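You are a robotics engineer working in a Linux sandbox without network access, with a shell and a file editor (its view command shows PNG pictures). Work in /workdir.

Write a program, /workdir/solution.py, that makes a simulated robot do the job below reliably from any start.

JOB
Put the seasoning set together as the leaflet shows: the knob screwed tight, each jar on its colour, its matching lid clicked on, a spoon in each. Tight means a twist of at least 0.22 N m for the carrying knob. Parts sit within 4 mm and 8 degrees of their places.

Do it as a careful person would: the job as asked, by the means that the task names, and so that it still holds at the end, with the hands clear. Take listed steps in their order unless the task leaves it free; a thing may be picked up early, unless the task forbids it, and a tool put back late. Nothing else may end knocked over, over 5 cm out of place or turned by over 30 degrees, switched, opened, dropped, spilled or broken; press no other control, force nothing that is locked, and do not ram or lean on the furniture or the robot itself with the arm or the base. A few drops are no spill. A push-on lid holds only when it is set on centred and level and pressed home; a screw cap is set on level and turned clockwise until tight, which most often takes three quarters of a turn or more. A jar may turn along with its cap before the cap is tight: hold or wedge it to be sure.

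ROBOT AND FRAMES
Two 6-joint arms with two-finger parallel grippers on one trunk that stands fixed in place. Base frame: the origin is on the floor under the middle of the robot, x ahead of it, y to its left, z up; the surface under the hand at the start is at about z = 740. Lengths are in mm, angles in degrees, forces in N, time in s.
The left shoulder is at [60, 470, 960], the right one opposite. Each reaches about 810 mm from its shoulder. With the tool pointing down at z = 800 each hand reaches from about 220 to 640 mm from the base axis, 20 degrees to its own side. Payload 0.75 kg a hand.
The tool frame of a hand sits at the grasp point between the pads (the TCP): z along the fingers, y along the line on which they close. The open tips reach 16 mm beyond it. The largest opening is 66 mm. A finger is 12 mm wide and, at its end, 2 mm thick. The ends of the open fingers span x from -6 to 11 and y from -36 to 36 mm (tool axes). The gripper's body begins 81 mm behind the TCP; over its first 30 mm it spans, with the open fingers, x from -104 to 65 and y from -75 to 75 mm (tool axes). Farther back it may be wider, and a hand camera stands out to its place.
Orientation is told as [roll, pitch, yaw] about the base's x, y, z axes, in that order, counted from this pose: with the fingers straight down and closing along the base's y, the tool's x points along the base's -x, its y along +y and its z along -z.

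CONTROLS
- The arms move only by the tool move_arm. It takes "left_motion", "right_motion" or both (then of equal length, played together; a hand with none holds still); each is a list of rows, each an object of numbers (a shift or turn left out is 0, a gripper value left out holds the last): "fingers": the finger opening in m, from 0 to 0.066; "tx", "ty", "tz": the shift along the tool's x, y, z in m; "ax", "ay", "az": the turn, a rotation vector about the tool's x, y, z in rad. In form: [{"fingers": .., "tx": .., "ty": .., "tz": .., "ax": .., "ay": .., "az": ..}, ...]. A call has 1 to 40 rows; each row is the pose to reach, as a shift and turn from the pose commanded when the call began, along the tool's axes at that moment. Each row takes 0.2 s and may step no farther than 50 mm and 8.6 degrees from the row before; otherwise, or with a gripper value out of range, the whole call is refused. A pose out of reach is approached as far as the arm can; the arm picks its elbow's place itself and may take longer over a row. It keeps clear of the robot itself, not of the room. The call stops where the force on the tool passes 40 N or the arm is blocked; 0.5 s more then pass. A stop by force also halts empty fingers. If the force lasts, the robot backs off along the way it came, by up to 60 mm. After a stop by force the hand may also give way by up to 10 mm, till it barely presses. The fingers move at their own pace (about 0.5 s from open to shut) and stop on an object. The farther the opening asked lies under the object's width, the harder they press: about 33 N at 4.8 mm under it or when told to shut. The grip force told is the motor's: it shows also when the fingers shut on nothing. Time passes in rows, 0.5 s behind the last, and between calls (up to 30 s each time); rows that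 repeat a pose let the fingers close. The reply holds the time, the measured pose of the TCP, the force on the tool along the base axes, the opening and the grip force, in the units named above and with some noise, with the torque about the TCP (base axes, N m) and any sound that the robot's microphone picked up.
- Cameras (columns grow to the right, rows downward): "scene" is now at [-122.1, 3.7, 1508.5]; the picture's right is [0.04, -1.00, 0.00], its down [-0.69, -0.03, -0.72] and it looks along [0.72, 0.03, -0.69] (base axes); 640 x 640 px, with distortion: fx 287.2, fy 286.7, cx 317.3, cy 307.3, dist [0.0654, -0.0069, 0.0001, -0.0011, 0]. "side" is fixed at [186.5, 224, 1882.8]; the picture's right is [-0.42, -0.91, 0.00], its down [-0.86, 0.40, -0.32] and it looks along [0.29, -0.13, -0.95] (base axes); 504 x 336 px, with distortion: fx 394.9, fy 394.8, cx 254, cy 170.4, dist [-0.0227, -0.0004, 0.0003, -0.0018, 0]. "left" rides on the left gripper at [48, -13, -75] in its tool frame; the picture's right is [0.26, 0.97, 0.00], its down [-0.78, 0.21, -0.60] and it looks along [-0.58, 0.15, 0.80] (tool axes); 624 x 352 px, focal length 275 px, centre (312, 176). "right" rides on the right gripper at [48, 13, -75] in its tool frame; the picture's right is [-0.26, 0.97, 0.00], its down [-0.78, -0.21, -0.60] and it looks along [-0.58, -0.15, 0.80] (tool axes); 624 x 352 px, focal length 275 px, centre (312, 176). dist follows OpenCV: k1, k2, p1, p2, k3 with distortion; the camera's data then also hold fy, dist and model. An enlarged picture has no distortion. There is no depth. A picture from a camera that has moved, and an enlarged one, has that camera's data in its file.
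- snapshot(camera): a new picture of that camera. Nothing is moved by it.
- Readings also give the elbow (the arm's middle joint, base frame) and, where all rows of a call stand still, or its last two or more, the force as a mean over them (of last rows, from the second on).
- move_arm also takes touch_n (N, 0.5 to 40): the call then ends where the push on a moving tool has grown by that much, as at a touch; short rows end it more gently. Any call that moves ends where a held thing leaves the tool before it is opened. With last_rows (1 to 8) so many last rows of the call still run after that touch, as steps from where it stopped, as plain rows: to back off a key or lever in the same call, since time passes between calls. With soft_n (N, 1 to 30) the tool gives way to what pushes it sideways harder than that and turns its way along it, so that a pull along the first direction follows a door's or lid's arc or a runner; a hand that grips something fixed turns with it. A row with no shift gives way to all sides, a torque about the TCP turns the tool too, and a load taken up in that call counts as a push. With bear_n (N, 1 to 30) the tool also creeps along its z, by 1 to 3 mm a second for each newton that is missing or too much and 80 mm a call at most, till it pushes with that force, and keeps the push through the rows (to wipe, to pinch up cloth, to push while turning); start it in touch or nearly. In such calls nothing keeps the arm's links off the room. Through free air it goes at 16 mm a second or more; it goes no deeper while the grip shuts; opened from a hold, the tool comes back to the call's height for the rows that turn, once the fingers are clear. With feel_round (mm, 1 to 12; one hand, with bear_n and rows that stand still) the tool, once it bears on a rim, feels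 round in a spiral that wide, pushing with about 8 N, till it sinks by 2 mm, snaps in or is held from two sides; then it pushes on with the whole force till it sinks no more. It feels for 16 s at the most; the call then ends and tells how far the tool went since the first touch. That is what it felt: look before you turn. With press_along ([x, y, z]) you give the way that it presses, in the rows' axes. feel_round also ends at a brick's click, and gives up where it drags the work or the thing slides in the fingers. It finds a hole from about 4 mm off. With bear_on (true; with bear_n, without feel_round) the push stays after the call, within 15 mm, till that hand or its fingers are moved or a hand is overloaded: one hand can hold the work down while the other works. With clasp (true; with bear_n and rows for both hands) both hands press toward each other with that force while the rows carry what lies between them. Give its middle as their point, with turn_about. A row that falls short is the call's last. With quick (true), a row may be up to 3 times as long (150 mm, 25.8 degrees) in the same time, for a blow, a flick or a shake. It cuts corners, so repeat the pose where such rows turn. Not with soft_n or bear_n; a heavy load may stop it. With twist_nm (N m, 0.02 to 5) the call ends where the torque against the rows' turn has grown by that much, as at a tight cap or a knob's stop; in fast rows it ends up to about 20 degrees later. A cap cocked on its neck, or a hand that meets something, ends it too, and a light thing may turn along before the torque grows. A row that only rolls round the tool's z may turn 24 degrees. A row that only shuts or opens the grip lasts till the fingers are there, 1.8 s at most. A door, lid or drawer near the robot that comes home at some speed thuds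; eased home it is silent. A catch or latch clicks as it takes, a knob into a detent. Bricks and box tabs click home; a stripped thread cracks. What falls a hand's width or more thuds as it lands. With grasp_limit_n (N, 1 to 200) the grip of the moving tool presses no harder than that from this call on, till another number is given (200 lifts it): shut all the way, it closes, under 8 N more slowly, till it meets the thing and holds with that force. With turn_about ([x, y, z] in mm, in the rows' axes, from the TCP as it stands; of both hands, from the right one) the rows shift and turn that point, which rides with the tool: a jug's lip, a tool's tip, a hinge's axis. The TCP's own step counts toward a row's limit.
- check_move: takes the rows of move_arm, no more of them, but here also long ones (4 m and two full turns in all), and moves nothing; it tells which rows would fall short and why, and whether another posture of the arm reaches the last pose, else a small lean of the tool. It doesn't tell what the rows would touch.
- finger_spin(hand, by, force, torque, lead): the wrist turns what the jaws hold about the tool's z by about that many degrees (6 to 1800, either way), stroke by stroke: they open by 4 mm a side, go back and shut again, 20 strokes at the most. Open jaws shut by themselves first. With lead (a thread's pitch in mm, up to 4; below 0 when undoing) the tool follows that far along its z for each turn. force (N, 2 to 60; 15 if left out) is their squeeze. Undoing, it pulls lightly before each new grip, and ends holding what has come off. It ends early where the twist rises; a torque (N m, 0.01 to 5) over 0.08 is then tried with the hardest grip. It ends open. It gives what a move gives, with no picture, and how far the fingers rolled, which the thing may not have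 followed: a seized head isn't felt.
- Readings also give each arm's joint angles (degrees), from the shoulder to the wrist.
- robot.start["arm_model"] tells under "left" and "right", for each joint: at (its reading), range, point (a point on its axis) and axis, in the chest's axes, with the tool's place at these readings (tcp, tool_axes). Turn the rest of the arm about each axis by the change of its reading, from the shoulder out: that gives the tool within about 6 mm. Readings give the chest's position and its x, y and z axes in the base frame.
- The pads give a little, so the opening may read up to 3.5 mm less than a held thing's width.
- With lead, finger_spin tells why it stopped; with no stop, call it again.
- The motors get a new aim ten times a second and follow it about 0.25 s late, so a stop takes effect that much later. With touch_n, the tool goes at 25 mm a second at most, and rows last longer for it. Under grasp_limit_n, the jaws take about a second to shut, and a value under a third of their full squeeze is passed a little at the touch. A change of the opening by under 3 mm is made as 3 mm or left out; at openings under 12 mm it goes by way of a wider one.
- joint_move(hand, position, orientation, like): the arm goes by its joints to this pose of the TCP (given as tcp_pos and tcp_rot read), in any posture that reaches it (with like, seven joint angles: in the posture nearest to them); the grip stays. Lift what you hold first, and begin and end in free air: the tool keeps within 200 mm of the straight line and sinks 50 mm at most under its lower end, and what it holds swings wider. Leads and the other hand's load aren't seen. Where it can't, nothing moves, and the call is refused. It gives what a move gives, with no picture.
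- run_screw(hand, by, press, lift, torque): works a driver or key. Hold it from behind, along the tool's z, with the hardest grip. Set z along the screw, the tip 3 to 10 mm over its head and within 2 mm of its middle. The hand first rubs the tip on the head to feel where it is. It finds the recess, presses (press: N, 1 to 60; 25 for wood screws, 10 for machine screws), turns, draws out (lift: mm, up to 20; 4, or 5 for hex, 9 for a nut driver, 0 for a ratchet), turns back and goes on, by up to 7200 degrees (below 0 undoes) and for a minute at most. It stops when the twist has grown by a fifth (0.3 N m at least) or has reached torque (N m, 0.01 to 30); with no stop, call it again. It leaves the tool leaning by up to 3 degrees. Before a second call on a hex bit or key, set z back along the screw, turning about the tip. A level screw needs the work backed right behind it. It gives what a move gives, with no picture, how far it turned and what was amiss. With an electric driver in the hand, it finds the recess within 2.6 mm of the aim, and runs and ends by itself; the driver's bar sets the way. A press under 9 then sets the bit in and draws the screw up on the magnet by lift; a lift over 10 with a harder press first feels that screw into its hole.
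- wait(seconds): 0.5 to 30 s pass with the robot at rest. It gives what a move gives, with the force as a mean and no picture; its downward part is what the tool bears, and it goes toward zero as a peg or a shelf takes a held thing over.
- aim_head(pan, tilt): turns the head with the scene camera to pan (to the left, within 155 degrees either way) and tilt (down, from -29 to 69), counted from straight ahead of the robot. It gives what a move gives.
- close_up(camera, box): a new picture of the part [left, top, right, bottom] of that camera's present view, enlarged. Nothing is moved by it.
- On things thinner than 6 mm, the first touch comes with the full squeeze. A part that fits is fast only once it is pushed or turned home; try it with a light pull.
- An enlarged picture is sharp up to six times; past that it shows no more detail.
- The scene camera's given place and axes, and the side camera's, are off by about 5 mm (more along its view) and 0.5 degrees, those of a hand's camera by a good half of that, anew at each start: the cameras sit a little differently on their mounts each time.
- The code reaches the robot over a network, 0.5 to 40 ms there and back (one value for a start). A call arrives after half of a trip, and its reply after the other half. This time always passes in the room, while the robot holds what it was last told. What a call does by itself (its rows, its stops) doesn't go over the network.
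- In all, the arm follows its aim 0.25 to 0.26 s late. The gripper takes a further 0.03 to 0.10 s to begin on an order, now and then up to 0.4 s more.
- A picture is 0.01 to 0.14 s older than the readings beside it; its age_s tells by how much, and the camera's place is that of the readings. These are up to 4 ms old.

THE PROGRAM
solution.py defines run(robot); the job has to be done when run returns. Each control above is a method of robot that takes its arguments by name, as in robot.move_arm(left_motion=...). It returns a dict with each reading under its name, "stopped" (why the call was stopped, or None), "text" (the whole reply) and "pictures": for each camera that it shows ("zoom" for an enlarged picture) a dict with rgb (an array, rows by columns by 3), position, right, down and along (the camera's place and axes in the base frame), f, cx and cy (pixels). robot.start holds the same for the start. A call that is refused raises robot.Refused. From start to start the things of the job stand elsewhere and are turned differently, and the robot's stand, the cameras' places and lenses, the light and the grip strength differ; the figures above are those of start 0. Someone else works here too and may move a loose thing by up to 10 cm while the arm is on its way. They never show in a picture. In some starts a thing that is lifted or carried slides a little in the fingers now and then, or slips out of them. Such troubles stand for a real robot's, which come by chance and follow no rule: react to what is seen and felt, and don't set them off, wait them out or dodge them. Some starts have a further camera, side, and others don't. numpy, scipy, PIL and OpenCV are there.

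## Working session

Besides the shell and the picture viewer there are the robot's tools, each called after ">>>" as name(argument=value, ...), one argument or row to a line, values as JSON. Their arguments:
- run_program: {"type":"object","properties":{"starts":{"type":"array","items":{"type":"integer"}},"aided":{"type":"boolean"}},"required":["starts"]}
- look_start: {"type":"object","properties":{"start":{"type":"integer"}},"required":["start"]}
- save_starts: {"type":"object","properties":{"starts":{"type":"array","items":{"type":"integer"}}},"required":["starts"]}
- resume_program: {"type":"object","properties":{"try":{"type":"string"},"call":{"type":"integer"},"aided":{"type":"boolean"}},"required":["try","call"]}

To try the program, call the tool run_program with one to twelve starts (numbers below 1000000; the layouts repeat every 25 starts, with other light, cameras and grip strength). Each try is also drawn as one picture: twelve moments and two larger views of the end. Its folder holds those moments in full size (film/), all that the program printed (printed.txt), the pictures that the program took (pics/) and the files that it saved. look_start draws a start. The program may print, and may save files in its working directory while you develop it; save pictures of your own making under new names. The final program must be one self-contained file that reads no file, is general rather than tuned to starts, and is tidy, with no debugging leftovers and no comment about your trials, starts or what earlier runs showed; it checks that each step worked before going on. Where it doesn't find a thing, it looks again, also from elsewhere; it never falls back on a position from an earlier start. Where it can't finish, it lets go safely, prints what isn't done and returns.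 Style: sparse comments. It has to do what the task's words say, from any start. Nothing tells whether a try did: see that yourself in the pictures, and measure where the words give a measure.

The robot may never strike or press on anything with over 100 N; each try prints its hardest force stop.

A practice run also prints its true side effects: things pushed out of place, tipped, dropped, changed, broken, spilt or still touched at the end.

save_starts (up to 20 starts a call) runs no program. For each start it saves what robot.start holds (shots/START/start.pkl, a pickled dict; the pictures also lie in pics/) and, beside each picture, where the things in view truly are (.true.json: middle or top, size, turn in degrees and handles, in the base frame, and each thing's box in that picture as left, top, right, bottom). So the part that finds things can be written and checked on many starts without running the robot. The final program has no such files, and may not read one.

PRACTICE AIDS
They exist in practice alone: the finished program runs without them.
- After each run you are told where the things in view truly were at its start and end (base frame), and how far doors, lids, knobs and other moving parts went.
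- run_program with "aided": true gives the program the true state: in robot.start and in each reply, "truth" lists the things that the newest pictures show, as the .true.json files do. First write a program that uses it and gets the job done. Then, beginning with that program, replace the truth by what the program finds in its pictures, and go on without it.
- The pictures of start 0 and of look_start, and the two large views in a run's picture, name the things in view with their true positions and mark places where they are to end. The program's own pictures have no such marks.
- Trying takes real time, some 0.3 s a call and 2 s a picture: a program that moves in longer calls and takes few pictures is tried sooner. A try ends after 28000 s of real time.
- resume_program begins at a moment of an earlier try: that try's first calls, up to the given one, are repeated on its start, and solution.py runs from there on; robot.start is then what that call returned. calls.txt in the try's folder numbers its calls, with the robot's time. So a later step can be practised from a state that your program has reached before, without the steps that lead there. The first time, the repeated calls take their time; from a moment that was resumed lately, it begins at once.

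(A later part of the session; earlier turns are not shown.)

```bash
cd /workdir; sed -n 520,1000p solution.py
```

```text
        """The share of the outline that lies on an edge in the picture."""
        self.place()
        shown = self.view.inside(self.uv)
        if shown.sum() < 6:
            return 0.0
        offset, strength = self.find_edges(max(within, 3))
        return float((np.minimum(2 * strength, 1) * (np.abs(offset) < within)).max(1)[shown].mean())

    def slope(self, frame):
        """Pixels that each point moves along its normal per twist of the frame."""
        sign = (frame in self.body.chain()) - (frame in self.view.camera.chain())
        C, T = self.view.camera.world, frame.world
        P = apply(inv(C), self.xyz)
        pull = np.c_[self.normal, -(self.normal * P[:, :2]).sum(1) / P[:, 2]] * (self.view.f / P[:, 2:])
        pull = pull @ C[:3, :3].T @ T[:3, :3]
        return sign * np.c_[pull, np.cross(apply(inv(T), self.xyz), pull)]


def support(outlines):
    counts = [o.view.inside(o.uv).sum() for o in outlines]
    return np.average([o.support() for o in outlines], weights=counts) if sum(counts) else 0.0


def best_shift(outlines, radius):
    """The shift in the picture, within the radius, that lays these outlines best on its edges."""
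    view = outlines[0].view
    uv, normal = np.vstack([o.uv for o in outlines]), np.vstack([o.normal for o in outlines])
    cell = max(1.0, radius / 24)
    n = int(np.ceil(radius / cell))
    sector = np.round(np.arctan2(normal[:, 1], normal[:, 0]) / (np.pi / 8)).astype(int) % 8
    grid = np.stack(np.meshgrid(np.arange(-n, n + 1), np.arange(-n, n + 1)), -1).reshape(-1, 2) * cell
    score = np.zeros(len(grid))
    lo = np.clip(uv.min(0) - 1.4 * radius - 12, 0, view.size - 2).astype(int)
    hi = np.clip(uv.max(0) + 1.4 * radius + 12, lo + 2, view.size).astype(int)
    tensor = view.tensor[lo[1]:hi[1], lo[0]:hi[0]]
    for k in np.unique(sector):
        edge = trust(across(tensor, np.array([np.cos(k * np.pi / 8), np.sin(k * np.pi / 8)], np.float32)))
        edge = blur(edge, 0.8 * cell + 0.4) - 0.7 * blur(edge, 3 * cell + 3)
        score += sample(edge, uv[sector == k, None] - lo + grid).sum(0)
    score *= 1 - 0.3 * (norm(grid) / radius) ** 2
    return grid[np.argmax(np.where(norm(grid) <= radius, score, 0))]


def freedom(shift, turn):
    """Twists of one standard deviation along and about a frame's own axes."""
    return np.diag(np.r_[np.broadcast_to(shift, 3), np.broadcast_to(turn, 3) * DEG])


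def fit(groups, free, others=()):
    """Moves the free frames until the bodies' edges lie on those in the pictures.

    groups: (view, bodies, search radius in mm); free: frame -> its likely twists as columns.
    Returns the outlines and each frame's remaining covariance.
    """
    frames = list(free)
    start = {f: f.T.copy() for f in frames}
    ends = np.cumsum([0] + [free[f].shape[1] for f in frames])
    spans = {f: slice(a, b) for f, a, b in zip(frames, ends, ends[1:])}
    u, hessian = np.zeros(ends[-1]), np.eye(ends[-1])
    others = {*others, *(b for _, bodies, _ in groups for b in bodies)}

    def trace():
        sets = [[Outline(view, b, others) for b in bodies] for view, bodies, _ in groups]
        return [[o for o in outlines if len(o.points)] for outlines in sets]

    def slopes(outline):
        return np.hstack([outline.slope(f) @ free[f] for f in frames])

    def solve(J, target, weight):
        H = J.T @ (J * weight[:, None]) + np.eye(len(u))
        return np.linalg.solve(H, J.T @ (weight * target) - u), H

    def advance(step):
        u[:] += step
        for f in frames:
            f.T = start[f] @ from_twist(free[f] @ u[spans[f]])

    rough = []
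    for (view, bodies, radius), outlines in zip(groups, trace()):
        if radius and outlines:
            shift = best_shift(outlines, max(3.0, radius * view.scale(outlines[0].xyz.mean(0))))
            rough += [(slopes(o), o.normal @ shift) for o in outlines]
    if rough:
        J, target = np.vstack([r[0] for r in rough]), np.concatenate([r[1] for r in rough])
        advance(solve(J, target, np.full(len(J), 0.003))[0])
    outlines = []
    for retrace, widths in ((1, (7, 5, 4)), (0, (4, 3, 2.2)), (1, (2.2, 1.6, 1.2)), (0, (1.2, 1.0, 1.0))):
        if retrace:
            outlines = sum(trace(), [])
        if not outlines:
            break
        for o in outlines:
            o.place()
        J = np.vstack([slopes(o) for o in outlines])
        offset, strength = (np.vstack(a) for a in zip(*[o.find_edges(2.5 * widths[0]) for o in outlines]))
        step = np.zeros(len(u))
        for width in np.repeat(widths, 3):
            w = strength * np.exp(-0.5 * ((offset - (J @ step)[:, None]) / width) ** 2)
            total = w.sum(1) + 1e-9
            step, hessian = solve(J, (w * offset).sum(1) / total, total / (total + 0.3) / (2 * width ** 2))
        advance(step)
    spread = np.linalg.inv(hessian)
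    return outlines, {f: free[f] @ spread[spans[f], spans[f]] @ free[f].T for f in frames}


# ---------------------------------------------------------------- finding things

AREA = np.array([[170.0, -590.0], [790.0, 610.0]])
FOUND, SURE = 0.44, 0.6


def shown(views, colour, points, others=(), alike=()):
    """The share of the points that show the colour, of those not behind the others nor before what is alike."""
    found = seen = 0
    for view in views:
        uv, sight = view.project(points), 1
        if others:
            sight = view.visible(points, others, -1.0) & view.visible(view.on_level(uv, TABLE), alike, -1.5)
        found = found + (sample(view.colours[colour], uv) * sight).sum(-1)
        seen = seen + (sample(view.colours['clear'], uv) * sight).sum(-1)
    return found / (seen + 0.15 * points.shape[-2])


def likeness(views, thing, T, others=(), count=60):
    """How much more the thing's colours show on it than round it, were it at T."""
    total = 0
    for colour, shape in thing.looks.items():
        core, halo = (apply(T, points) for points in shape.core_and_halo(count))
        alike = [o for o in others if colour in o.looks]
        alike += [Frame(o.world, None, SEAT_PATCHES) for o in others if colour in COLOURS and o.kind == 'stand']
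        total = total + shown(views, colour, core, others, alike) - 0.7 * shown(views, colour, halo, others, alike)
    return total / len(thing.looks)


def overlap(thing, others):
    """How deep the thing reaches into any of the others; below zero where it touches none."""
    points = apply(thing.world, thing.shape.cloud(max(thing.shape.radius / 8, 2.0)))
    return -min([30.0] + [o.shape.distance(apply(inv(o.world), points)).min() for o in others
                         if norm(o.middle - thing.middle) < o.shape.radius + thing.shape.radius])


def refine(views, thing, others, shift=8.0, turn=None):
    """Fits a thing to the views, resting unless a turn is given; tells how well its edges and colours then agree."""
    points = apply(thing.world, thing.shape.cloud(15.0))
    views = [v for v in views if sample(v.colours['clear'], v.project(points)).any()]
    free = {v.camera.parent: freedom(2.5, 0.1) for v in views[1:]}
    free[thing] = (thing.unturned(adjoint(pose(thing.shape.middle)) @ freedom(shift, turn)) if turn
                   else thing.resting(shift))
    outlines, _ = fit([(v, [thing], shift) for v in views], free, others)
    faint = 0.66 if thing.kind == 'jar' else 1
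    return float(np.sqrt(support(outlines) * max(likeness(views, thing, thing.world, others, 400), 0) / faint))


def candidates(views, thing, stances, spots, step, others):
    """The few poses of the thing, in these stances on these spots, that its colours and edges speak for most."""
    thing.T = stances[0]
    colour, shape = next(iter(thing.looks.items()))
    stances = shifted(stances, -apply(stances, shape.middle) * (1, 1, 0))
    probes = apply(stances[::len(stances) // 3 + 2], shape.core_and_halo()[0][:8])
    spots = spots[np.max([shown(views, colour, points + spots[:, None]) for points in probes], 0) > 0.2]
    poses = shifted(stances[:, None], spots)
    scores, poses = np.concatenate([likeness(views, thing, row) for row in poses]), poses.reshape(-1, 4, 4)
    best = np.argsort(-scores)[:3000]
    scores[best] = likeness(views, thing, poses[best], count=400)
    marks = apply(poses, thing.shape.middle + np.outer((-0.3, 0.3), UP) * thing.shape.hi[2]).reshape(-1, 6)
    rough = []
    for _ in range(200):
        if scores.max(initial=0) < max([0.1] + [0.8 * r[0] for r in rough]):
            break
        i = np.argmax(scores)
        scores[norm(marks - marks[i]) < 4 * step] = 0
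        thing.T = poses[i]
        if overlap(thing, others) < 4 + step / 2:
            edges = np.mean([Outline(view, thing).support(step * view.scale(thing.pos)) for view in views])
            rough.append((likeness(views, thing, thing.T, others) * thing.odds() * (0.2 + 0.8 * edges), thing.T))
    rough.sort(key=lambda r: -r[0])
    return [T for score, T in rough[:5] if score > max(0.6 * rough[0][0], 0.03)]


def search(views, thing, others, surface):
    """Looks for the thing all over the table; leaves it at the best match and tells how good that is."""
    step = max(3.0, thing.shape.radius / 14)
    spots = np.stack(np.meshgrid(*(np.arange(a, b, step) for a, b in AREA.T), [TABLE]), -1).reshape(-1, 3)
    spots = spots[grown(surface, 12)[cells(spots)] > 0]
    for board in others:
        if board.kind in ('peg board', 'stand', 'guard') and thing.kind not in PERIODS:
            hi = board.shape.boxes[0][1]
            spots[np.all(np.abs(apply(inv(board.world), spots)[:, :2]) < hi[:2], 1), 2] = board.pos[2] + hi[2]
    best = 0.0, thing.T
    for way, stances in enumerate(thing.stances()):
        usual = way == 0 or thing.kind == 'spoon'
        for thing.T in candidates(views, thing, stances, spots, step, others) if usual or best[0] < SURE else ():
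            if thing.kind in PERIODS:
                fit([(view, [thing], 5 * step) for view in views], {thing: thing.resting(1.5 * step)}, others)
            score = refine(views, thing, others, 1.5 * step) * (1 if usual else 0.85) * thing.odds()
            if score > best[0] and overlap(thing, others) < 5:
                best = score, thing.T
    score, thing.T = best
    return score


def settle(views, thing, others):
    """Finds how a thing near its supposed place stands, lies or leans; tells how good the match is."""
    stable, k = np.concatenate(thing.stances())[:, :3, :3], np.arange(201)
    steps, rim = np.array(list(itertools.product((0, -1, 1), repeat=3))), thing.shape.cloud(6.0)
    tool, last = views[1].camera.parent, views[1].camera.parent.T

    def trial(T):
        thing.T, tool.T = T, last
        for shift in (5, 2):
            score = refine(views, thing, others, shift, 2 * shift)
        inside = overlap(thing, others)
        sunk = max(TABLE - apply(thing.T, rim)[:, 2].min(), inside)
        leaning = np.abs(np.arccos(stable[:, 2, 2]) / DEG - angle_between(thing.axis, UP)).min() > 10
        score -= (0.15 if inside < -6 and thing.kind != 'spoon' else 0.06) if leaning else -0.04 * thing.upright
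        return score - 0.02 * max(sunk - 4, 0) - 0.012 * np.clip(-sunk - 5, 0, 10), thing.T

    turns = np.concatenate([stable, rot(2, 137.5 * k) @ rot(1, np.arccos(1 - k / 100) / DEG)])
    poses, each = pose(thing.middle, turns) @ pose(-thing.shape.middle), np.arange(len(turns))
    results, tool.T = [trial(thing.T)], last
    for size in (16, 12, 8, 6, 4, 2, 2):
        trials, thing.T = shifted(poses[:, None], size * steps), poses[-1]
        sunk = TABLE - apply(poses, rim)[..., 2].min(1, keepdims=True) - size * steps[:, 2]
        scores = likeness(views, thing, trials) - 0.03 * np.maximum(sunk - 2, 0) - 0.001 * np.abs(sunk)
        poses, scores = trials[each, scores.argmax(1)], scores.max(1)
    scores[0] = 1
    for k in range(70):
        if k >= 30 and max(r[0] for r in results) > SURE:
            break
        among = (each < len(stable)) == (k < 18)
        i = np.argmax(np.where(among, scores, -2))
        if scores[i] > -1:
            scores[among & (angle_between(turns[:, :, 2], turns[i, :, 2]) < 22)] = -1
            results.append(trial(poses[i]))
    flip = pose(thing.shape.opaque.middle, rot(0, 180)) @ pose(-thing.shape.opaque.middle)
    results.append(trial(max(results, key=lambda r: r[0])[1] @ flip))
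    score, thing.T = max(results, key=lambda r: r[0])
    if thing.axis[2] > 0.98 and thing.pos[2] < TABLE + 4 and thing.kind != 'spoon':
        thing.T = flat(*thing.middle[:2])
    return score


# ---------------------------------------------------------------- the arms

UPPER_ARM, FOREARM, HAND, ELBOW_BEND = 305.9, 300.0, 199.7, 11.31
LOWEST, HIGHEST = np.array([[-100, -98, 28, -125, 11, -168], [100, 68.5, 165, 125, 121, 168]], float)
SAG = np.array([0, 0.118, 0.086, 0.6, 0.38, 0])           # degrees per N m of the arm's own weight
GIVE = np.array([0, 0.27, 0.25, 2.0, 1.0, 0])             # degrees per N m of a load
FRICTION = np.array([0.13, 0.65, 0.33, 0.1, 0.15, 0.18])  # degrees by which a joint trails its aim
TOOL_DOWN = np.diag([-1.0, 1.0, -1.0])
WIDE = 66.0


class Mishap(Exception):
    """A step that did not work and may be tried again."""


def eased(count):
    """Fractions of a way that start and end gently, about `count` at full pace."""
    steps = np.ones(int(np.ceil(max(count - 1, 0))) + 2)
    steps[[0, -1]] = 0.6, 0.4
    return np.cumsum(steps) / steps.sum()


def gripper_points(width):
    keel = PALM.cloud(4.0)[np.abs(PALM.cloud(4.0)[:, 1]) < 4] * (1, 0, 1)
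    rim = list(itertools.product((-25, 22), range(-75, 76, 10), [-81]))
    fingers = [shape.cloud(6.0) + (0, side * width / 2, 0) for side, shape in FINGERS.items()]
    return np.vstack([PALM.cloud(10.0), np.unique(keel[keel[:, 2] > -125], axis=0), rim] + fingers)


class Arm:
    """One arm. Its joints q are the true ones: the readings plus calibrated offsets."""

    def __init__(self, robot, side):
        self.robot, self.side, self.sign = robot, side, 1 if side == 'left' else -1
        self.shoulder = np.array([60, 470 * self.sign, 960.0])
        self.offset, self.bias, self.way, self.load = np.zeros(6), np.zeros(6), np.zeros(6), 0.0
        self.tool, self.held, self.hold, self.parked, self.clicked = Frame(pose()), None, None, False, False
        self.fingers, self.unreached = {s: Frame(pose(), self.tool, FINGERS[s]) for s in FINGERS}, []
        self.body = [Frame(pose(), self.tool, PALM), *self.fingers.values()]
        self.read(robot.start)
        self.mount = inv(self.tool.T) @ camera_pose(robot.start['pictures'][side])
        self.camera = Frame(self.mount.copy(), self.tool)
        self.resume()

    def links(self, q):
        """The tool's pose, the joints' axes, the wrist and the elbow."""
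        A = rot(2, q[..., 0])
        B = A @ rot(1, q[..., 1] + q[..., 2])
        C = B @ rot(2, q[..., 3])
        R = C @ rot(1, q[..., 4]) @ rot(2, q[..., 5])
        elbow = self.shoulder + (A @ rot(1, q[..., 1] + ELBOW_BEND))[..., 2] * UPPER_ARM
        wrist = elbow + B[..., 2] * FOREARM
        axes = A[..., 2], A[..., 1], A[..., 1], B[..., 2], C[..., 1], R[..., 2]
        return pose(wrist + R[..., 2] * HAND, R), axes, wrist, elbow

    def radial(self, points):
        return norm((points - self.shoulder)[..., :2])

    def fk(self, q):
        return self.links(q)[0]

    def ik(self, T, stretch=605.5):
        R = T[..., :3, :3]
        w = T[..., :3, 3] - R[..., 2] * HAND - self.shoulder
        d = np.clip(norm(w), np.abs(w[..., 2]) + 20, stretch)
        bend = np.arccos(np.clip((d * d - UPPER_ARM ** 2 - FOREARM ** 2) / (2 * UPPER_ARM * FOREARM), -1, 1))
        lean = np.arccos(w[..., 2] / d) - np.arctan2(FOREARM * np.sin(bend), UPPER_ARM + FOREARM * np.cos(bend))
        M = (rot(2, heading(w)) @ rot(1, (lean + bend) / DEG)).swapaxes(-1, -2) @ R
        return np.stack([heading(w), lean / DEG - ELBOW_BEND, bend / DEG + ELBOW_BEND, heading(M[..., 2]),
                         np.arccos(np.clip(M[..., 2, 2], -1, 1)) / DEG,
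                         np.arctan2(M[..., 2, 1], -M[..., 2, 0]) / DEG], -1)

    def reaches(self, T):
        q, wrist = self.ik(T), apply(T, (0, 0, -HAND))
        clear_of_body = (wrist[..., 0] > 170 + 50 * ramp(wrist[..., 2], 1020, 980)) | (self.sign * wrist[..., 1] > 300)
        return np.all((q > LOWEST) & (q < HIGHEST), -1) & clear_of_body

    def balks(self, T):
        """How often the arm has stopped short of poses like these."""
        marks = (0, 0, 0), (60, 0, -100), (-60, 0, -100)
        return sum(norm(apply(T, marks) - apply(aim, marks)).max(-1) < 50 for aim in self.unreached)

    def droop(self, q):
        T, axes, wrist, elbow = self.links(q)
        pivots = self.shoulder, self.shoulder, elbow, wrist, wrist, wrist

        def torques(point):
            return np.array([np.cross(UP, point - pivot) @ axis for pivot, axis in zip(pivots, axes)]) * 9.81e-3

        own = 0.9 * (torques(elbow) + torques(wrist)) * (0, 1, 1, 0, 0, 0) + 0.8 * torques(apply(T, (-8, 0, -100)))
        return SAG * own + GIVE * self.load * torques(T[:3, 3])

    def read(self, reply):
        roll, pitch, yaw = reply[self.side + '_tcp_rot']
        reading = pose(reply[self.side + '_tcp_pos'], rot(2, yaw) @ rot(1, pitch) @ rot(0, roll) @ TOOL_DOWN)
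        self.q = self.ik(reading, 605.9) + self.offset
        self.tool.T = self.fk(self.q)
        self.width, self.twist = reply[self.side + '_gripper_width'], -reading[:3, 2] @ reply[self.side + '_ft_torque']
        self.clicked |= any(sound in str(reply.get('heard')) for sound in ('click', 'snap'))
        for s, finger in self.fingers.items():
            finger.T = pose((0, s * self.width / 2, 0))
        return reply

    def adjust(self, offset):
        change, self.offset = offset - self.offset, offset
        self.q, self.goal, self.wish = self.q + change, self.goal + change, self.wish + change
        self.tool.T = self.fk(self.q)

    def aim_for(self, q):
        return self.fk(q - self.offset - self.droop(q) + FRICTION * self.way + self.bias)

    def resume(self):
        """Takes up from where the arm stands, after a call that left its command unknown."""
        self.goal, self.wish, self.synced = self.q, self.q + self.bias, False
        self.aim = self.aim_for(self.q)

    def sync(self):
        """Makes the robot's commanded pose known again by an absolute move."""
        aim = self.aim_for(self.goal)
        turn = Rotation.from_matrix(aim[:3, :3] @ TOOL_DOWN).as_euler('xyz', degrees=True)
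        like = np.insert(self.goal * [-self.sign, 1, 1, -self.sign, 1, -self.sign], 2, 0)
        try:
            self.read(self.robot.joint_move(hand=self.side, position=aim[:3, 3].tolist(), orientation=turn.tolist(),
                                            like=like.tolist()))
            self.aim, self.synced = aim, True
        except self.robot.Refused:
            pass

    def send(self, aims, width=None, **options):
        """Commands these poses in one call; tells what cut it short, if anything did."""
        rows = []
        for aim in aims:
            twist = to_twist(inv(self.aim) @ aim) * [1e-3, 1e-3, 1e-3, 1, 1, 1]
            rows.append(dict(zip(('tx', 'ty', 'tz', 'ax', 'ay', 'az'), twist.tolist())))
            if width is not None:
                rows[-1]['fingers'] = float(np.clip(width, 0, WIDE)) / 1000
        reply = self.read(self.robot.move_arm(**{self.side + '_motion': rows}, **options))
        self.aim, self.parked = aims[-1], False
        short = next((key for key in reply if 'out of reach' in key), None)
        if short:
            self.unreached.append(self.aim)
        stopped = reply['stopped'] or short
        if stopped:
            self.load = max(self.load, 0)
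            self.resume()
        return stopped

    def follow(self, path, width=None):
        """Runs through joint positions, aiming so as to make up for sag and friction."""
        aims = [self.aim]
        for q in path:
            change = q + self.bias - self.wish
            self.way = np.where(np.abs(change) > 0.015, np.sign(change), self.way)
            self.goal, self.wish, last = q, q + self.bias, aims[-1]
            step = to_twist(inv(last) @ self.aim_for(q))
            parts = int(max(norm(step[:3]) / 48, norm(step[3:]) / DEG / 8.3)) + 1
            aims += [last @ from_twist(step * (k + 1) / parts) for k in range(parts)]
        aims = aims[1:]
        while aims:
            count = next((k for k, aim in enumerate(aims[:40]) if norm(to_twist(inv(self.aim) @ aim)[3:]) > 2.7), 40)
            stopped = self.send(aims[:count], width)
            if stopped or norm((self.aim_for(self.q) - self.aim)[:3, 3]) > 25:
                self.resume()
                self.sync()
                raise Mishap(f'the {self.side} arm did not get through: {stopped or "it fell short"}')
            aims = aims[count:]

    def straight(self, q, end, pace=30.0):
        """Joint positions that lead the tool from q to a pose in a straight line."""
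        start = self.fk(q)
        step = to_twist(inv(start) @ end)
        count = max(norm(step[:3]) / pace, norm(step[3:]) / DEG / (pace / 5))
        path = self.ik(np.array([start @ from_twist(step * s) for s in eased(count)]), 601)
        return list(np.clip(q + wrap(path - q), LOWEST - (9, 1, 9, 40, 99, 2), HIGHEST + (9, 1, 9, 40, 0, 2)))

    def swing(self, a, b):
        """Joint positions from a to b, each joint at an even pace; a gentle one if a thing is carried."""
        poses = self.fk(np.linspace(a, b, 13))
        steps = np.array([to_twist(inv(p) @ r) for p, r in zip(poses, poses[1:])])
        count = 12 * max(norm(steps[:, :3]).max() / 42, norm(steps[:, 3:]).max() / DEG / 7.5, abs(b[2] - a[2]) / 100)
        return [a + (b - a) * s for s in eased(count * (2.4 if self.held else 1))]

    def move(self, T, pace=30.0, width=None):
        self.follow(self.straight(self.goal, T, pace), width)

    def lift(self, by, pace=15.0, aside=0):
        self.move(shifted(self.fk(self.goal), by * UP + aside), pace)

    def roll(self, to, pace, **options):
        """Turns the last joint alone to that angle; tells why it stopped, if it did."""
        turn = to - self.goal[5]
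        aims = self.aim @ flat(0, 0, turn * eased(abs(turn) / pace), 0)
        self.goal, self.wish = self.goal + np.eye(6)[5] * turn, self.wish + np.eye(6)[5] * turn
        return self.send(aims, **options)

    def press(self, force):
        """Pushes straight down by aiming beyond the goal as far as that force would bend the arm."""
        start, end, aims = self.load, -force / 9.81, []
        for self.load in start + (end - start) * eased(3 * abs(end - start)):
            aims.append(self.aim_for(self.goal))
        return self.send(aims)

    def miss(self, point=(0, 0, 10)):
        return apply(self.tool.T, point) - apply(self.fk(self.goal), point)

    def trim(self, point=(0, 0, 10), gain=0.7):
        """Lets waist, shoulder and wrist make up, in the next move, for what the point now misses."""
        joints = [0, 1, 4]
        nudged = apply(self.fk(self.goal + np.eye(6)[joints]), point) - apply(self.fk(self.goal), point)
        miss = np.maximum(self.miss(point), (-9, -9, -3))
        change = np.linalg.solve(nudged @ nudged.T + 0.3 * np.eye(3), nudged @ -miss)
        self.bias[joints] += np.clip(gain * change, -1.5, 1.5)

    def rest(self):
        """Stops pressing: aims at where the tool is."""
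        self.goal, self.wish, self.way = self.q, self.q + self.bias, np.zeros(6)
        self.follow([self.goal])

    def grip(self, width):
        self.send([self.aim], width)
        for _ in range(3):
            before = self.width
            if abs(before - width) < 2.5:
                break
            self.send([self.aim])
            if abs(self.width - before) < 0.4:
                break

    def view(self, points=None, zoom=2.5):
        """A picture from the hand camera, enlarged round the points if any are given."""
        if points is None:
            picture = self.robot.snapshot(camera=self.side)['pictures'][self.side]
        else:
            P = apply(inv(self.camera.world), points)
            box = crop(P[:, :2] / np.maximum(P[:, 2:], 20) * 275 + (312, 176), (624, 352), zoom)
            picture = self.robot.close_up(camera=self.side, box=box)['pictures']['zoom']
        return View(picture, self.camera, [*self.fingers.values(), *self.other.body])

    def view_from(self, T, picture=None):
```

```bash
cd /workdir; sed -n 1000,1450p solution.py
```

```text
    def view_from(self, T, picture=None):
        """A view that stays where it is, with the tool at T; blank if no picture is given."""
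        tool = Frame(T.copy())
        picture = picture or {'rgb': np.zeros((352, 624, 3)), 'f': 275, 'cx': 312, 'cy': 176}
        return View(picture, Frame(self.camera.T, tool), [Frame(f.T, tool, f.shape) for f in self.fingers.values()])

    def still(self):
        picture = self.view().picture
        return self.view_from(self.tool.T, picture)

    def outline(self, T, width, held=True):
        """Points on the gripper, the forearm and what is held, for these tool poses."""
        parts = [gripper_points(width)]
        if held and self.held:
            parts.append(apply(self.held.T, self.held.shape.cloud(7.0)))
        _, _, wrist, elbow = self.links(self.ik(T))
        line = wrist[..., None, :] + (elbow - wrist)[..., None, :] * np.linspace(0, 1, 16)[:, None]
        forearm = [line + corner for corner in itertools.product((-25, 25), (-25, 25), (-40, 30))]
        return np.concatenate([apply(T, np.vstack(parts)), line - 40 * UP] + forearm, -2)

    def gap(self, points):
        """How near each set of points comes to this arm, up to 40 mm."""
        tree = cKDTree(self.outline(self.tool.T, self.width))
        return np.minimum(tree.query(points, distance_upper_bound=40)[0].min(-1), 40)


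# ---------------------------------------------------------------- room to move in

CELL, CORNER, CELLS = 2.0, np.array([60.0, -800.0]), (440, 800)
MARGINS, TALLEST = np.array([0, 2, 4, 8, 12, 18, 26]), 250
GRID = np.dstack([CORNER + CELL * np.indices(CELLS).transpose(1, 2, 0), np.full(CELLS, TABLE)])
TRUNK = Frame(pose(), None, Shape().box((-200, -600, 700), (140, 600, 912)))
# Heights to keep above: beyond the work area, round the shoulders, and over the robot's own body.
SURROUNDINGS = np.float32(np.select([(GRID[..., 0] > 820) | (np.abs(GRID[..., 1]) > 720),
                                     norm(np.abs(GRID[..., :2]) - (60, 470)) < 112,
                                     GRID[..., 0] < 144, GRID[..., 0] < 184], [200, 185, 175, 98]))


def cells(points):
    index = ((points[..., :2] - CORNER) / CELL + 0.5).astype(int)
    return np.clip(index[..., 0], 0, CELLS[0] - 1), np.clip(index[..., 1], 0, CELLS[1] - 1)


def grown(image, radius):
    size = 2 * int(round(radius)) + 1
    return cv2.dilate(image, cv2.getStructuringElement(cv2.MORPH_ELLIPSE, (size, size)))


def stamped(points):
    heights = np.zeros(CELLS, np.float32)
    np.maximum.at(heights, cells(points), (points[:, 2] - TABLE).astype(np.float32))
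    return cv2.morphologyEx(heights, cv2.MORPH_CLOSE, np.ones((3, 3)))


def bare_table(view):
    """The largest table-coloured part of the picture that no sharp edge divides."""
    contrast = np.sqrt(blur(view.tensor[..., 0] + view.tensor[..., 2], 1.2))
    table = np.uint8((view.colours['table'] > 0.5) & (contrast < 0.012 + 1.5 * np.median(contrast)))
    _, labels, stats, _ = cv2.connectedComponentsWithStats(cv2.erode(table, np.ones((5, 5))))
    return grown(np.float32(labels == np.argmax(np.r_[0, stats[1:, cv2.CC_STAT_AREA]])), 5)


def unexplained(clutter, things):
    """The clutter without the patches that lie close round these things."""
    count, patches = cv2.connectedComponents(np.uint8(clutter > 0))
    near = grown(stamped(np.vstack([apply(t.world, t.shape.cloud()) for t in things])), 20) > 0
    return clutter * np.isin(patches, [k for k in range(1, count) if near[patches == k].mean() < 0.85])


def empty(views, points):
    """Whether bare table shows through the points in any of the views."""
    return np.any([(sample(bare_table(v), v.project(points)) > 0.8) & ((points - v.camera.pos) @ v.camera.axis > 20)
                   for v in views], 0)


def carve(clutter, views, things):
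    """Lowers the clutter to the greatest heights that the views allow."""
    heights, levels = clutter[::2, ::2].copy(), np.arange(0, TALLEST + 1, 10)
    odd = heights > 0
    above = empty(views, GRID[::2, ::2][odd][:, None] + levels[:, None] * UP)
    heights[odd] = np.minimum(heights[odd], np.where(above.any(1), levels[above.argmax(1)], TALLEST))
    heights *= cv2.morphologyEx(np.uint8(heights > 0), cv2.MORPH_OPEN, np.ones((7, 7)))
    return unexplained(np.kron(heights, np.ones((2, 2), np.float32)), things)


def table_top(overview):
    bare = empty([overview], GRID)
    return cv2.fillConvexPoly(np.uint8(bare), cv2.convexHull(np.argwhere(bare)[:, ::-1].astype(np.int32)), 1)


def map_clutter(overview, views, things):
    """The heights of the unknown things on the table."""
    points = GRID[::2, ::2]
    odd = (sample(overview.colours['clear'], overview.project(points)) > 0.9) & ~empty([overview], points)
    odd &= cv2.erode(table_top(overview)[::2, ::2], np.ones((5, 5))) > 0
    odd[odd] = overview.visible(points[odd], things, -9.0, glass=False)
    return carve(np.kron(np.float32(TALLEST * odd), np.ones((2, 2), np.float32)), [overview, *views], things)


class Relief:
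    """Heights above the table, grown by each of the margins. All below them counts as solid."""

    def __init__(self, heights):
        self.heights, layers = heights, []
        for margin, step in zip(MARGINS, np.diff(MARGINS, prepend=0)):
            heights = grown(heights, step / CELL)
            layers.append(np.where(heights > 0, heights + 0.8 * margin, 1.0) + TABLE)
        self.layers = np.stack(layers, -1).astype(np.float32)

    def open(self, points):
        """Whether the points keep well away from everything, the table included."""
        return (self.clearance(points) >= 18) & (points[..., 2].min(-1) > TABLE + 17)

    def clearance(self, points):
        """The largest margin that each set of points keeps; below zero for a collision."""
        kept = (points[..., 2:] > self.layers[cells(points)]).all(-2).sum(-1)
        return np.r_[-5, MARGINS][kept]


# ---------------------------------------------------------------- getting about and keeping track of things

TURNS = np.arange(0, 360, 7.5)


def strain(q, load=0.0):
    """How awkward a posture is. With the elbow nearly straight, friction reads as a large force."""
    return (q[..., 5] / 130) ** 2 + (q[..., 3] / 70) ** 2 + (np.maximum(58 + 50 * load - q[..., 2], 0) / 14) ** 2


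class Eyes:
    """Knows where the things and the obstacles are, and moves the hands between them."""

    def __init__(self, robot):
        self.robot = robot
        self.arms = self.left, self.right = Arm(robot, 'left'), Arm(robot, 'right')
        self.left.other, self.right.other = self.right, self.left
        self.things, self.missing, self.hints, self.head = [], [], [], None
        self.surface, self.clutter = np.zeros(CELLS, np.uint8), np.zeros(CELLS, np.float32)
        self.failures, self.random, self.unsearched = 0, np.random.default_rng(0), np.ones(CELLS)

    def varied(self, cost):
        """Costs that are shaken more after each failure, so that a new try differs from the last."""
        return cost + min(self.failures, 3) * 1.2 * self.random.random(np.shape(cost))

    def others(self, thing):
        return [t for t in self.things if t is not thing]

    def holder(self, thing):
        return next((arm for arm in self.arms if arm.tool in thing.chain()), None)

    def heights(self, without=()):
        clouds = [apply(t.world, t.shape.cloud()) for t in self.things if not self.holder(t) and t not in without]
        return np.max([SURROUNDINGS, self.clutter, stamped(np.vstack(clouds + [np.zeros((1, 3))]))], 0)

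    def relief(self, without=(), arm=None):
        heights = self.heights(without)
        if arm is not None and not arm.parked:
            heights = np.maximum(heights, grown(stamped(arm.outline(arm.tool.T, arm.width)), 8))
        return Relief(heights)

    def route(self, arm, T, width):
        """The rise, swing and fall that lead to a pose over everything in the way, no higher than needed."""
        relief, ends = self.relief(), np.array([arm.goal, arm.ik(T, 601)])
        poses, routes = arm.fk(ends), []
        for level in [*np.arange(poses[:, 2, 3].min(), 1100, 15), 1100, 1150]:
            rise, fall = ([q] + (arm.straight(q, pose((*P[:2, 3], level), P[:3, :3])) if level > P[2, 3] + 1 else [])
                          for q, P in zip(ends, poses))
            swing = arm.swing(rise[-1], fall[-1])
            points = arm.outline(arm.fk(np.linspace(rise[-1], fall[-1], len(swing) * (1 if arm.held else 2))), width)
            if relief.open(points).all() or level >= 1100:
                gaps = arm.other.gap(np.concatenate([arm.outline(arm.fk(np.array(rise + fall)), width), points]))
                routes.append((gaps.min() - min(gaps[0], gaps[len(rise)]), gaps.min(), rise[1:], swing, fall[-2::-1]))
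                if routes[-1][0] > -3:
                    break
        loss, gap, *parts = max(routes, key=lambda r: r[0])
        if loss < -3 and gap < 15:
            raise Mishap(f'the {arm.other.side} arm is in the way')
        return parts

    def travel(self, arm, T, width=None):
        rise, swing, fall = self.route(arm, T, max(arm.width, width or 0))
        arm.bias = np.zeros(6)
        if not arm.synced or width is not None and abs(width - arm.width) > 2:
            arm.follow(rise)
            rise = []
        if not arm.synced:
            arm.sync()
        arm.follow(rise + swing + fall, width)
        if norm(arm.miss()) > 11 + 20 * arm.load:
            arm.resume()
            raise Mishap(f'the {arm.side} arm did not arrive')

    def park(self, *arms):
        for arm in sorted(arms, key=lambda a: -a.tool.pos[2]):
            if not arm.parked:
                self.travel(arm, pose((300, 560 * arm.sign, 1040), TOOL_DOWN), None if arm.held else WIDE)
                arm.parked = True

    def viewpoints(self, arm, point, distance, tilts, spins=(0,)):
        """Poses from which the hand camera sees the point clear of the fingers, and their costs."""
        spot = apply(arm.camera.T, distance * unit((0, -0.33, 1)))
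        grid = np.array(list(itertools.product(TURNS[::2], tilts, spins)), float)
        R = rot(2, grid[:, 0]) @ rot(1, 180 - grid[:, 1]) @ rot(2, grid[:, 2])
        poses = pose(point - R @ spot, R)
        poses = poses[arm.reaches(poses)]
        poses = poses[self.relief(arm=arm.other).open(arm.outline(poses, WIDE))]
        return poses, strain(arm.ik(poses))

    def overview(self):
        """The whole work area, joined from enlarged pictures of the head camera."""
        self.park(*self.arms)
        if self.head is None:
            self.robot.aim_head(pan=0, tilt=45)
            picture = self.robot.snapshot(camera='scene')['pictures']['scene']
            self.head = Frame(camera_pose(picture))
            view = View(picture, self.head)
            uv = view.project(list(itertools.product((185, 810), (-590, 620), (TABLE, TABLE + 110))))
            lo, hi, side = np.maximum(uv.min(0), 0), np.minimum(uv.max(0), view.size), round(view.f / 2)
            columns, rows = (np.linspace(a, b - side, int(np.ceil((b - a - 8) / (side - 8)))) for a, b in zip(lo, hi))
            self.tiles = [[int(x), int(y), int(x) + side, int(y) + side] for x in columns for y in rows]
        tiles = [self.robot.close_up(camera='scene', box=box)['pictures']['zoom'] for box in self.tiles]
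        return View(mosaic(tiles), self.head, [TRUNK])

    def group(self, thing):
        """The thing and all that it carries."""
        return [t for t in self.things if thing in t.chain()]

    def lose(self, thing):
        for each in self.group(thing):
            each.attach(None)
            if not each.doubtful:
                each.doubtful, each.lost_at, each.not_at = True, each.middle, []
                self.unsearched[:] = 1
            self.things.remove(each)
            self.missing.append(each)

    def admit(self, thing, score):
        self.missing.remove(thing)
        self.things.append(thing)
        if not thing.doubtful and score > FOUND:
            self.clutter = unexplained(self.clutter, [thing])
        thing.doubtful |= score < SURE or thing.upright == (thing.kind == 'spoon')

    def take_stock(self, view, needed=FOUND):
        """Searches the view for all that is missing; weak matches are kept as hints."""
        absent = set()
        for thing in list(self.missing):
            last = thing.T
            score = 0 if thing.name in absent else search([view], thing, self.things, self.surface)
            if score > needed:
                self.admit(thing, score)
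            else:
                self.hints.append((score, thing, thing.T))
                thing.T = last
                absent.add(thing.name)

    def track(self, view, thing, reach=120):
        """Follows a large thing, with all that it carries, that may have been pushed; tells how well it then fits."""
        last, results = thing.T, []
        for turn, radius in [(0, 8)] + [(turn, reach) for turn in (0, 9, -9, 18, -18, 27, -27, 36, -36, 45)]:
            thing.T = last @ flat(0, 0, turn, 0)
            for shift in (radius, 4):
                free = {thing: freedom((shift, shift, 0.5), (0.2, 0.2, 3))}
                outlines, _ = fit([(view, self.group(thing), shift)], free, self.things)
            results.append((support(outlines), thing.T))
            if results[-1][0] > 0.6:
                break
        score, thing.T = max(results, key=lambda r: r[0])
        return score

    def survey(self):
        """Checks from the head that the loose things are where they were, and searches for those that are not."""
        view = self.overview()
        for thing in [t for t in self.things if t.parent is None]:
            last, others = thing.T, self.others(thing)
            if thing.kind in ('stand', 'rack', 'peg board'):
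                self.track(view, thing)
            elif thing.pos[2] < TABLE + 50 and view.visible(apply(last, thing.shape.cloud(6.0)), others).mean() > 0.75:
                if refine([view], thing, others) < FOUND - 0.05:
                    thing.T = last
                    self.lose(thing)
        self.take_stock(view)
        return view

    def hunt(self, things, overview, enough=any):
        """Searches with the hand cameras until enough of the things turn up, in the likeliest places first."""
        near = (grown(self.surface, 15) > 0) & (self.heights() < 30 + 35 * (self.clutter > 0))
        spots = GRID[::10, ::10][near[::10, ::10]] + 12 * UP
        spots = spots[np.all((spots[:, :2] > AREA[0]) & (spots[:, :2] < AREA[1]), 1)]
        odds = np.where(overview.visible(spots, self.things, -8.0), 0.01, 1.0) + 0.3 * (self.clutter[cells(spots)] > 0)
        for thing in things:
            if thing.lost_at is not None:
                odds += 0.5 * (norm((spots - thing.lost_at)[:, :2]) < 110)
        close = norm(spots[:, None] - spots) < 90
        for _ in range(14):
            if enough(thing in self.things for thing in things):
                return
            worth = odds * self.unsearched[cells(spots)]
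            i = np.argmax((close @ worth) * (worth > 0.3 * worth.max()))
            arm, patch = min(self.arms, key=lambda a: a.radial(spots[i])), spots[close[i]]
            self.unsearched[cells(patch)] *= 0.5
            self.park(arm.other)
            poses, cost = self.viewpoints(arm, spots[i], 260, (0, 15, 30, 45), (-60, 0, 60))
            poses, cost = poses[np.argsort(cost)[:70]], np.sort(cost)[:70]
            seen = [view.visible(patch, self.things, -4.0) & view.inside(view.project(patch), 30)
                    for view in map(arm.view_from, poses)]
            if seen:
                best = np.argmax(np.dot(seen, worth[close[i]]) / (1 + 0.05 * cost))
                self.travel(arm, poses[best], WIDE)
                self.take_stock(arm.still(), FOUND + 0.03)
                self.unsearched[cells(patch[seen[best]])] *= 0.02

    def look_at(self, arm, thing, near=np.zeros((0, 4, 4))):
        """Brings the hand's camera to see the thing: from one of the near poses if they do, else from a new side."""
        near = near[arm.reaches(near)]
        near = near[self.relief(arm=arm.other).open(arm.outline(near, WIDE))]
        poses, cost = self.viewpoints(arm, thing.middle, 210, (0, 15, 30, 45, 55), (-60, 0, 60))
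        cost += 7 + 3 * poses[:, 2, 2] + 6 * ramp(norm((poses @ arm.camera.T)[:, :3, 3] - arm.camera.pos), 170, 60)
        best = np.argsort(cost)[:40]
        poses, cost = np.concatenate([near, poses[best]]), np.r_[0.1 * np.arange(len(near)), cost[best]]
        if not len(poses):
            raise Mishap(f'the {arm.side} hand cannot get a view of the {thing.name}')
        points = apply(thing.world, thing.shape.cloud(thing.shape.radius / 3))
        seen = [(view.visible(points, self.others(thing), -1.0) & view.inside(view.project(points), 12)).mean()
                for view in map(arm.view_from, poses)]
        cost += 4 * thing.peered_into(apply(poses, arm.mount[:3, 3]))
        self.travel(arm, poses[np.argmin(self.varied(cost) + 14 * ramp(np.array(seen), 0.8, 0))], WIDE)

    def examine(self, thing):
        """Settles how a thing rests by looking at it closely from two sides."""
        arm, views = min(self.arms, key=lambda a: a.radial(thing.pos)), []
        self.park(arm.other)
        for _ in range(2):
            self.look_at(arm, thing)
            views.append(arm.still())
        last = thing.T
        score = settle(views, thing, self.others(thing))
        if score < 0.41 - 0.02 * min(self.failures, 3):
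            thing.T = last
            thing.not_at.append((thing.middle, max(score, 0) / SURE))
            self.lose(thing)
            raise Mishap(f'the {thing.name} is not where it seemed to be')
        thing.doubtful = False
        if self.failures:
            # Low clutter right beside the thing is most likely the thing itself, or a shadow.
            beside = grown(stamped(apply(thing.world, thing.shape.cloud())), 7 + 3 * min(self.failures, 3)) > 0
            self.clutter = carve(np.where(beside & (self.clutter < 55), 0, self.clutter), views, self.things)

    def locate(self, *things):
        """Those of these things whose place is known, after a search if need be; failing that, the best hint."""
        if not any(thing in self.things for thing in things):
            self.hints = []
            self.hunt(things, self.survey())
        found = [thing for thing in things if thing in self.things]
        if found:
            return found
        score, thing, T = max((hint for hint in self.hints if hint[1] in things), key=lambda hint: hint[0])
        if score < 0.25:
            raise Mishap(f'the {thing.name} is nowhere to be seen')
        thing.T = T
        self.admit(thing, score)
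        return [thing]

    def calibrate_camera(self, arm):
        """Finds where the camera sits on the hand from the look of the open fingers."""
        picture = self.robot.close_up(camera=arm.side, box=[170, 50, 454, 210])['pictures']['zoom']
        results = []
        for depth in (0, -3.5, 3.5, -7, 7):
            arm.camera.T = arm.mount @ pose((0, 0, depth))
            outlines, _ = fit([(View(picture, arm.camera), list(arm.fingers.values()), 6)],
                              {arm.camera: freedom((2.5, 2.5, 3.5), 0.2)})
            results.append((support(outlines), arm.camera.T))
        arm.camera.T = max(results, key=lambda r: r[0])[1]

    def solve_offsets(self, sightings, overview):
        """Finds the joints' offsets from where the tools were seen to be, and shifts the scene to suit."""
        centre = flat(500, 0)
        prior = np.r_[np.tile((1, 1, 1, 3, 3, 3), 2), 10, 10, 1]

        def shift(x):
            return centre @ flat(*x[12:], 0) @ inv(centre)

        def misfit(x):
            rows = [x / prior]
            for arm, reading, view, whiten in sightings:
                tool = arm.fk(reading + (x[:6] if arm is self.left else x[6:12]))
                rows.append(whiten @ to_twist(inv(shift(x) @ view.camera.parent.T) @ tool))
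            return np.concatenate(rows)

        x = least_squares(misfit, np.zeros(15), loss='soft_l1', f_scale=2).x
        for frame in self.things + [overview.camera] + [s[2].camera.parent for s in sightings]:
            frame.T = shift(x) @ frame.T
        self.left.adjust(x[:6])
        self.right.adjust(x[6:12])

    def calibrate_arms(self, stand, overview):
        """Looks at the things from several postures to learn the joints' offsets; returns the views."""
        sightings = []
        for arm in self.arms:
            self.park(arm.other)
            marks = [t for t in self.things if t.kind in ('lid', 'guard', 'rack')]
            marks.sort(key=lambda t: arm.radial(t.pos))
            poses, first = [], []
            for mark in [stand] + marks[:3 if arm is self.right else 2]:
                found, cost = self.viewpoints(arm, mark.pos + 25 * UP, 270, (0, 15, 30, 45), (-70, 0, 70))
                cost += 3 * (found[:, 2, 3] < TABLE + POST_TOP + 15)
                poses += list(found[np.argsort(cost)][np.sort(cost) < 3])
                first = first or len(poses)
            q, chosen = arm.ik(np.array(poses)) * (2, 1.5, 1.5, 1, 1, 0.7), [0]
            while len(chosen) < 7:
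                chosen.append(np.argmax(norm(q[:first if len(chosen) < 4 else None, None] - q[chosen]).min(1)))
            for k, i in enumerate(chosen[:2] + sorted(chosen[2:], key=lambda i: q[i, 5] * np.sign(-q[chosen[1], 5]))):
                with contextlib.suppress(Mishap):
                    self.travel(arm, poses[i], WIDE)
                view = arm.still()
                tool, bodies = view.camera.parent, [stand] if k < 2 else self.things
                for radius in (50 if k < 2 else 20, 0):
                    outlines, spread = fit([(view, bodies, radius)], {tool: freedom(8, 3)}, self.things)
                if support(outlines) > 0.5:
                    whiten = np.linalg.inv(np.linalg.cholesky(2 * spread[tool] + freedom(0.8, 0.2) ** 2))
                    sightings.append((arm, arm.q - arm.offset, view, whiten))
                    self.solve_offsets(sightings, overview)
            if sum(s[0] is arm for s in sightings) < 5:
                raise Mishap(f'the things do not look right from the {arm.side} hand')
        views = [s[2] for s in sightings]
        free = {self.head: freedom(4, 0.4), **{thing: thing.resting(3) for thing in self.things},
                **{view.camera.parent: freedom(2, 0.5) for view in views}}
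        fit([(view, self.things, 0) for view in views + [overview]], free)
        self.solve_offsets(sightings, overview)
        return views


# ---------------------------------------------------------------- picking and placing

STEEP = (0, 10, 20, 28, -10, -20, -30)
TILTS = STEEP + (36, 42, 46, 49, 52, -42, -49)
UNDER = tuple(range(90, 271, 10))
ASKEW = tuple(sign * tilt for tilt in range(46, 157, 5) for sign in (1, -1))
SPOON_GRIPS = {'stem': ASKEW, 'cornered stem': ASKEW, 'spoon': ASKEW}
PADS = np.array([3.0, 0.0, 10.0])
Goal = collections.namedtuple('Goal', 'poses costs hovers')
Plan = collections.namedtuple('Plan', 'cost arm grip grasp')


def grasps(grip, tilts):
    """Tool poses in a part's frame, by tilt from its axis and turn about it. The guard's hub holds in eight turns."""
    (height, depth), tilts = GRIPS[grip][:2], np.asarray(tilts, float)[:, None]
    if grip == 'lid':
        height = height + 1.6 * ramp(np.abs(tilts), 10, 36)[..., None]
    R = rot(2, TURNS[3::6] if grip == 'guard' else TURNS) @ rot(1, 180 - tilts)
    return pose(UP * height - R @ (0 if grip == 'knob' else 3, 0, 16 - depth), R)
```

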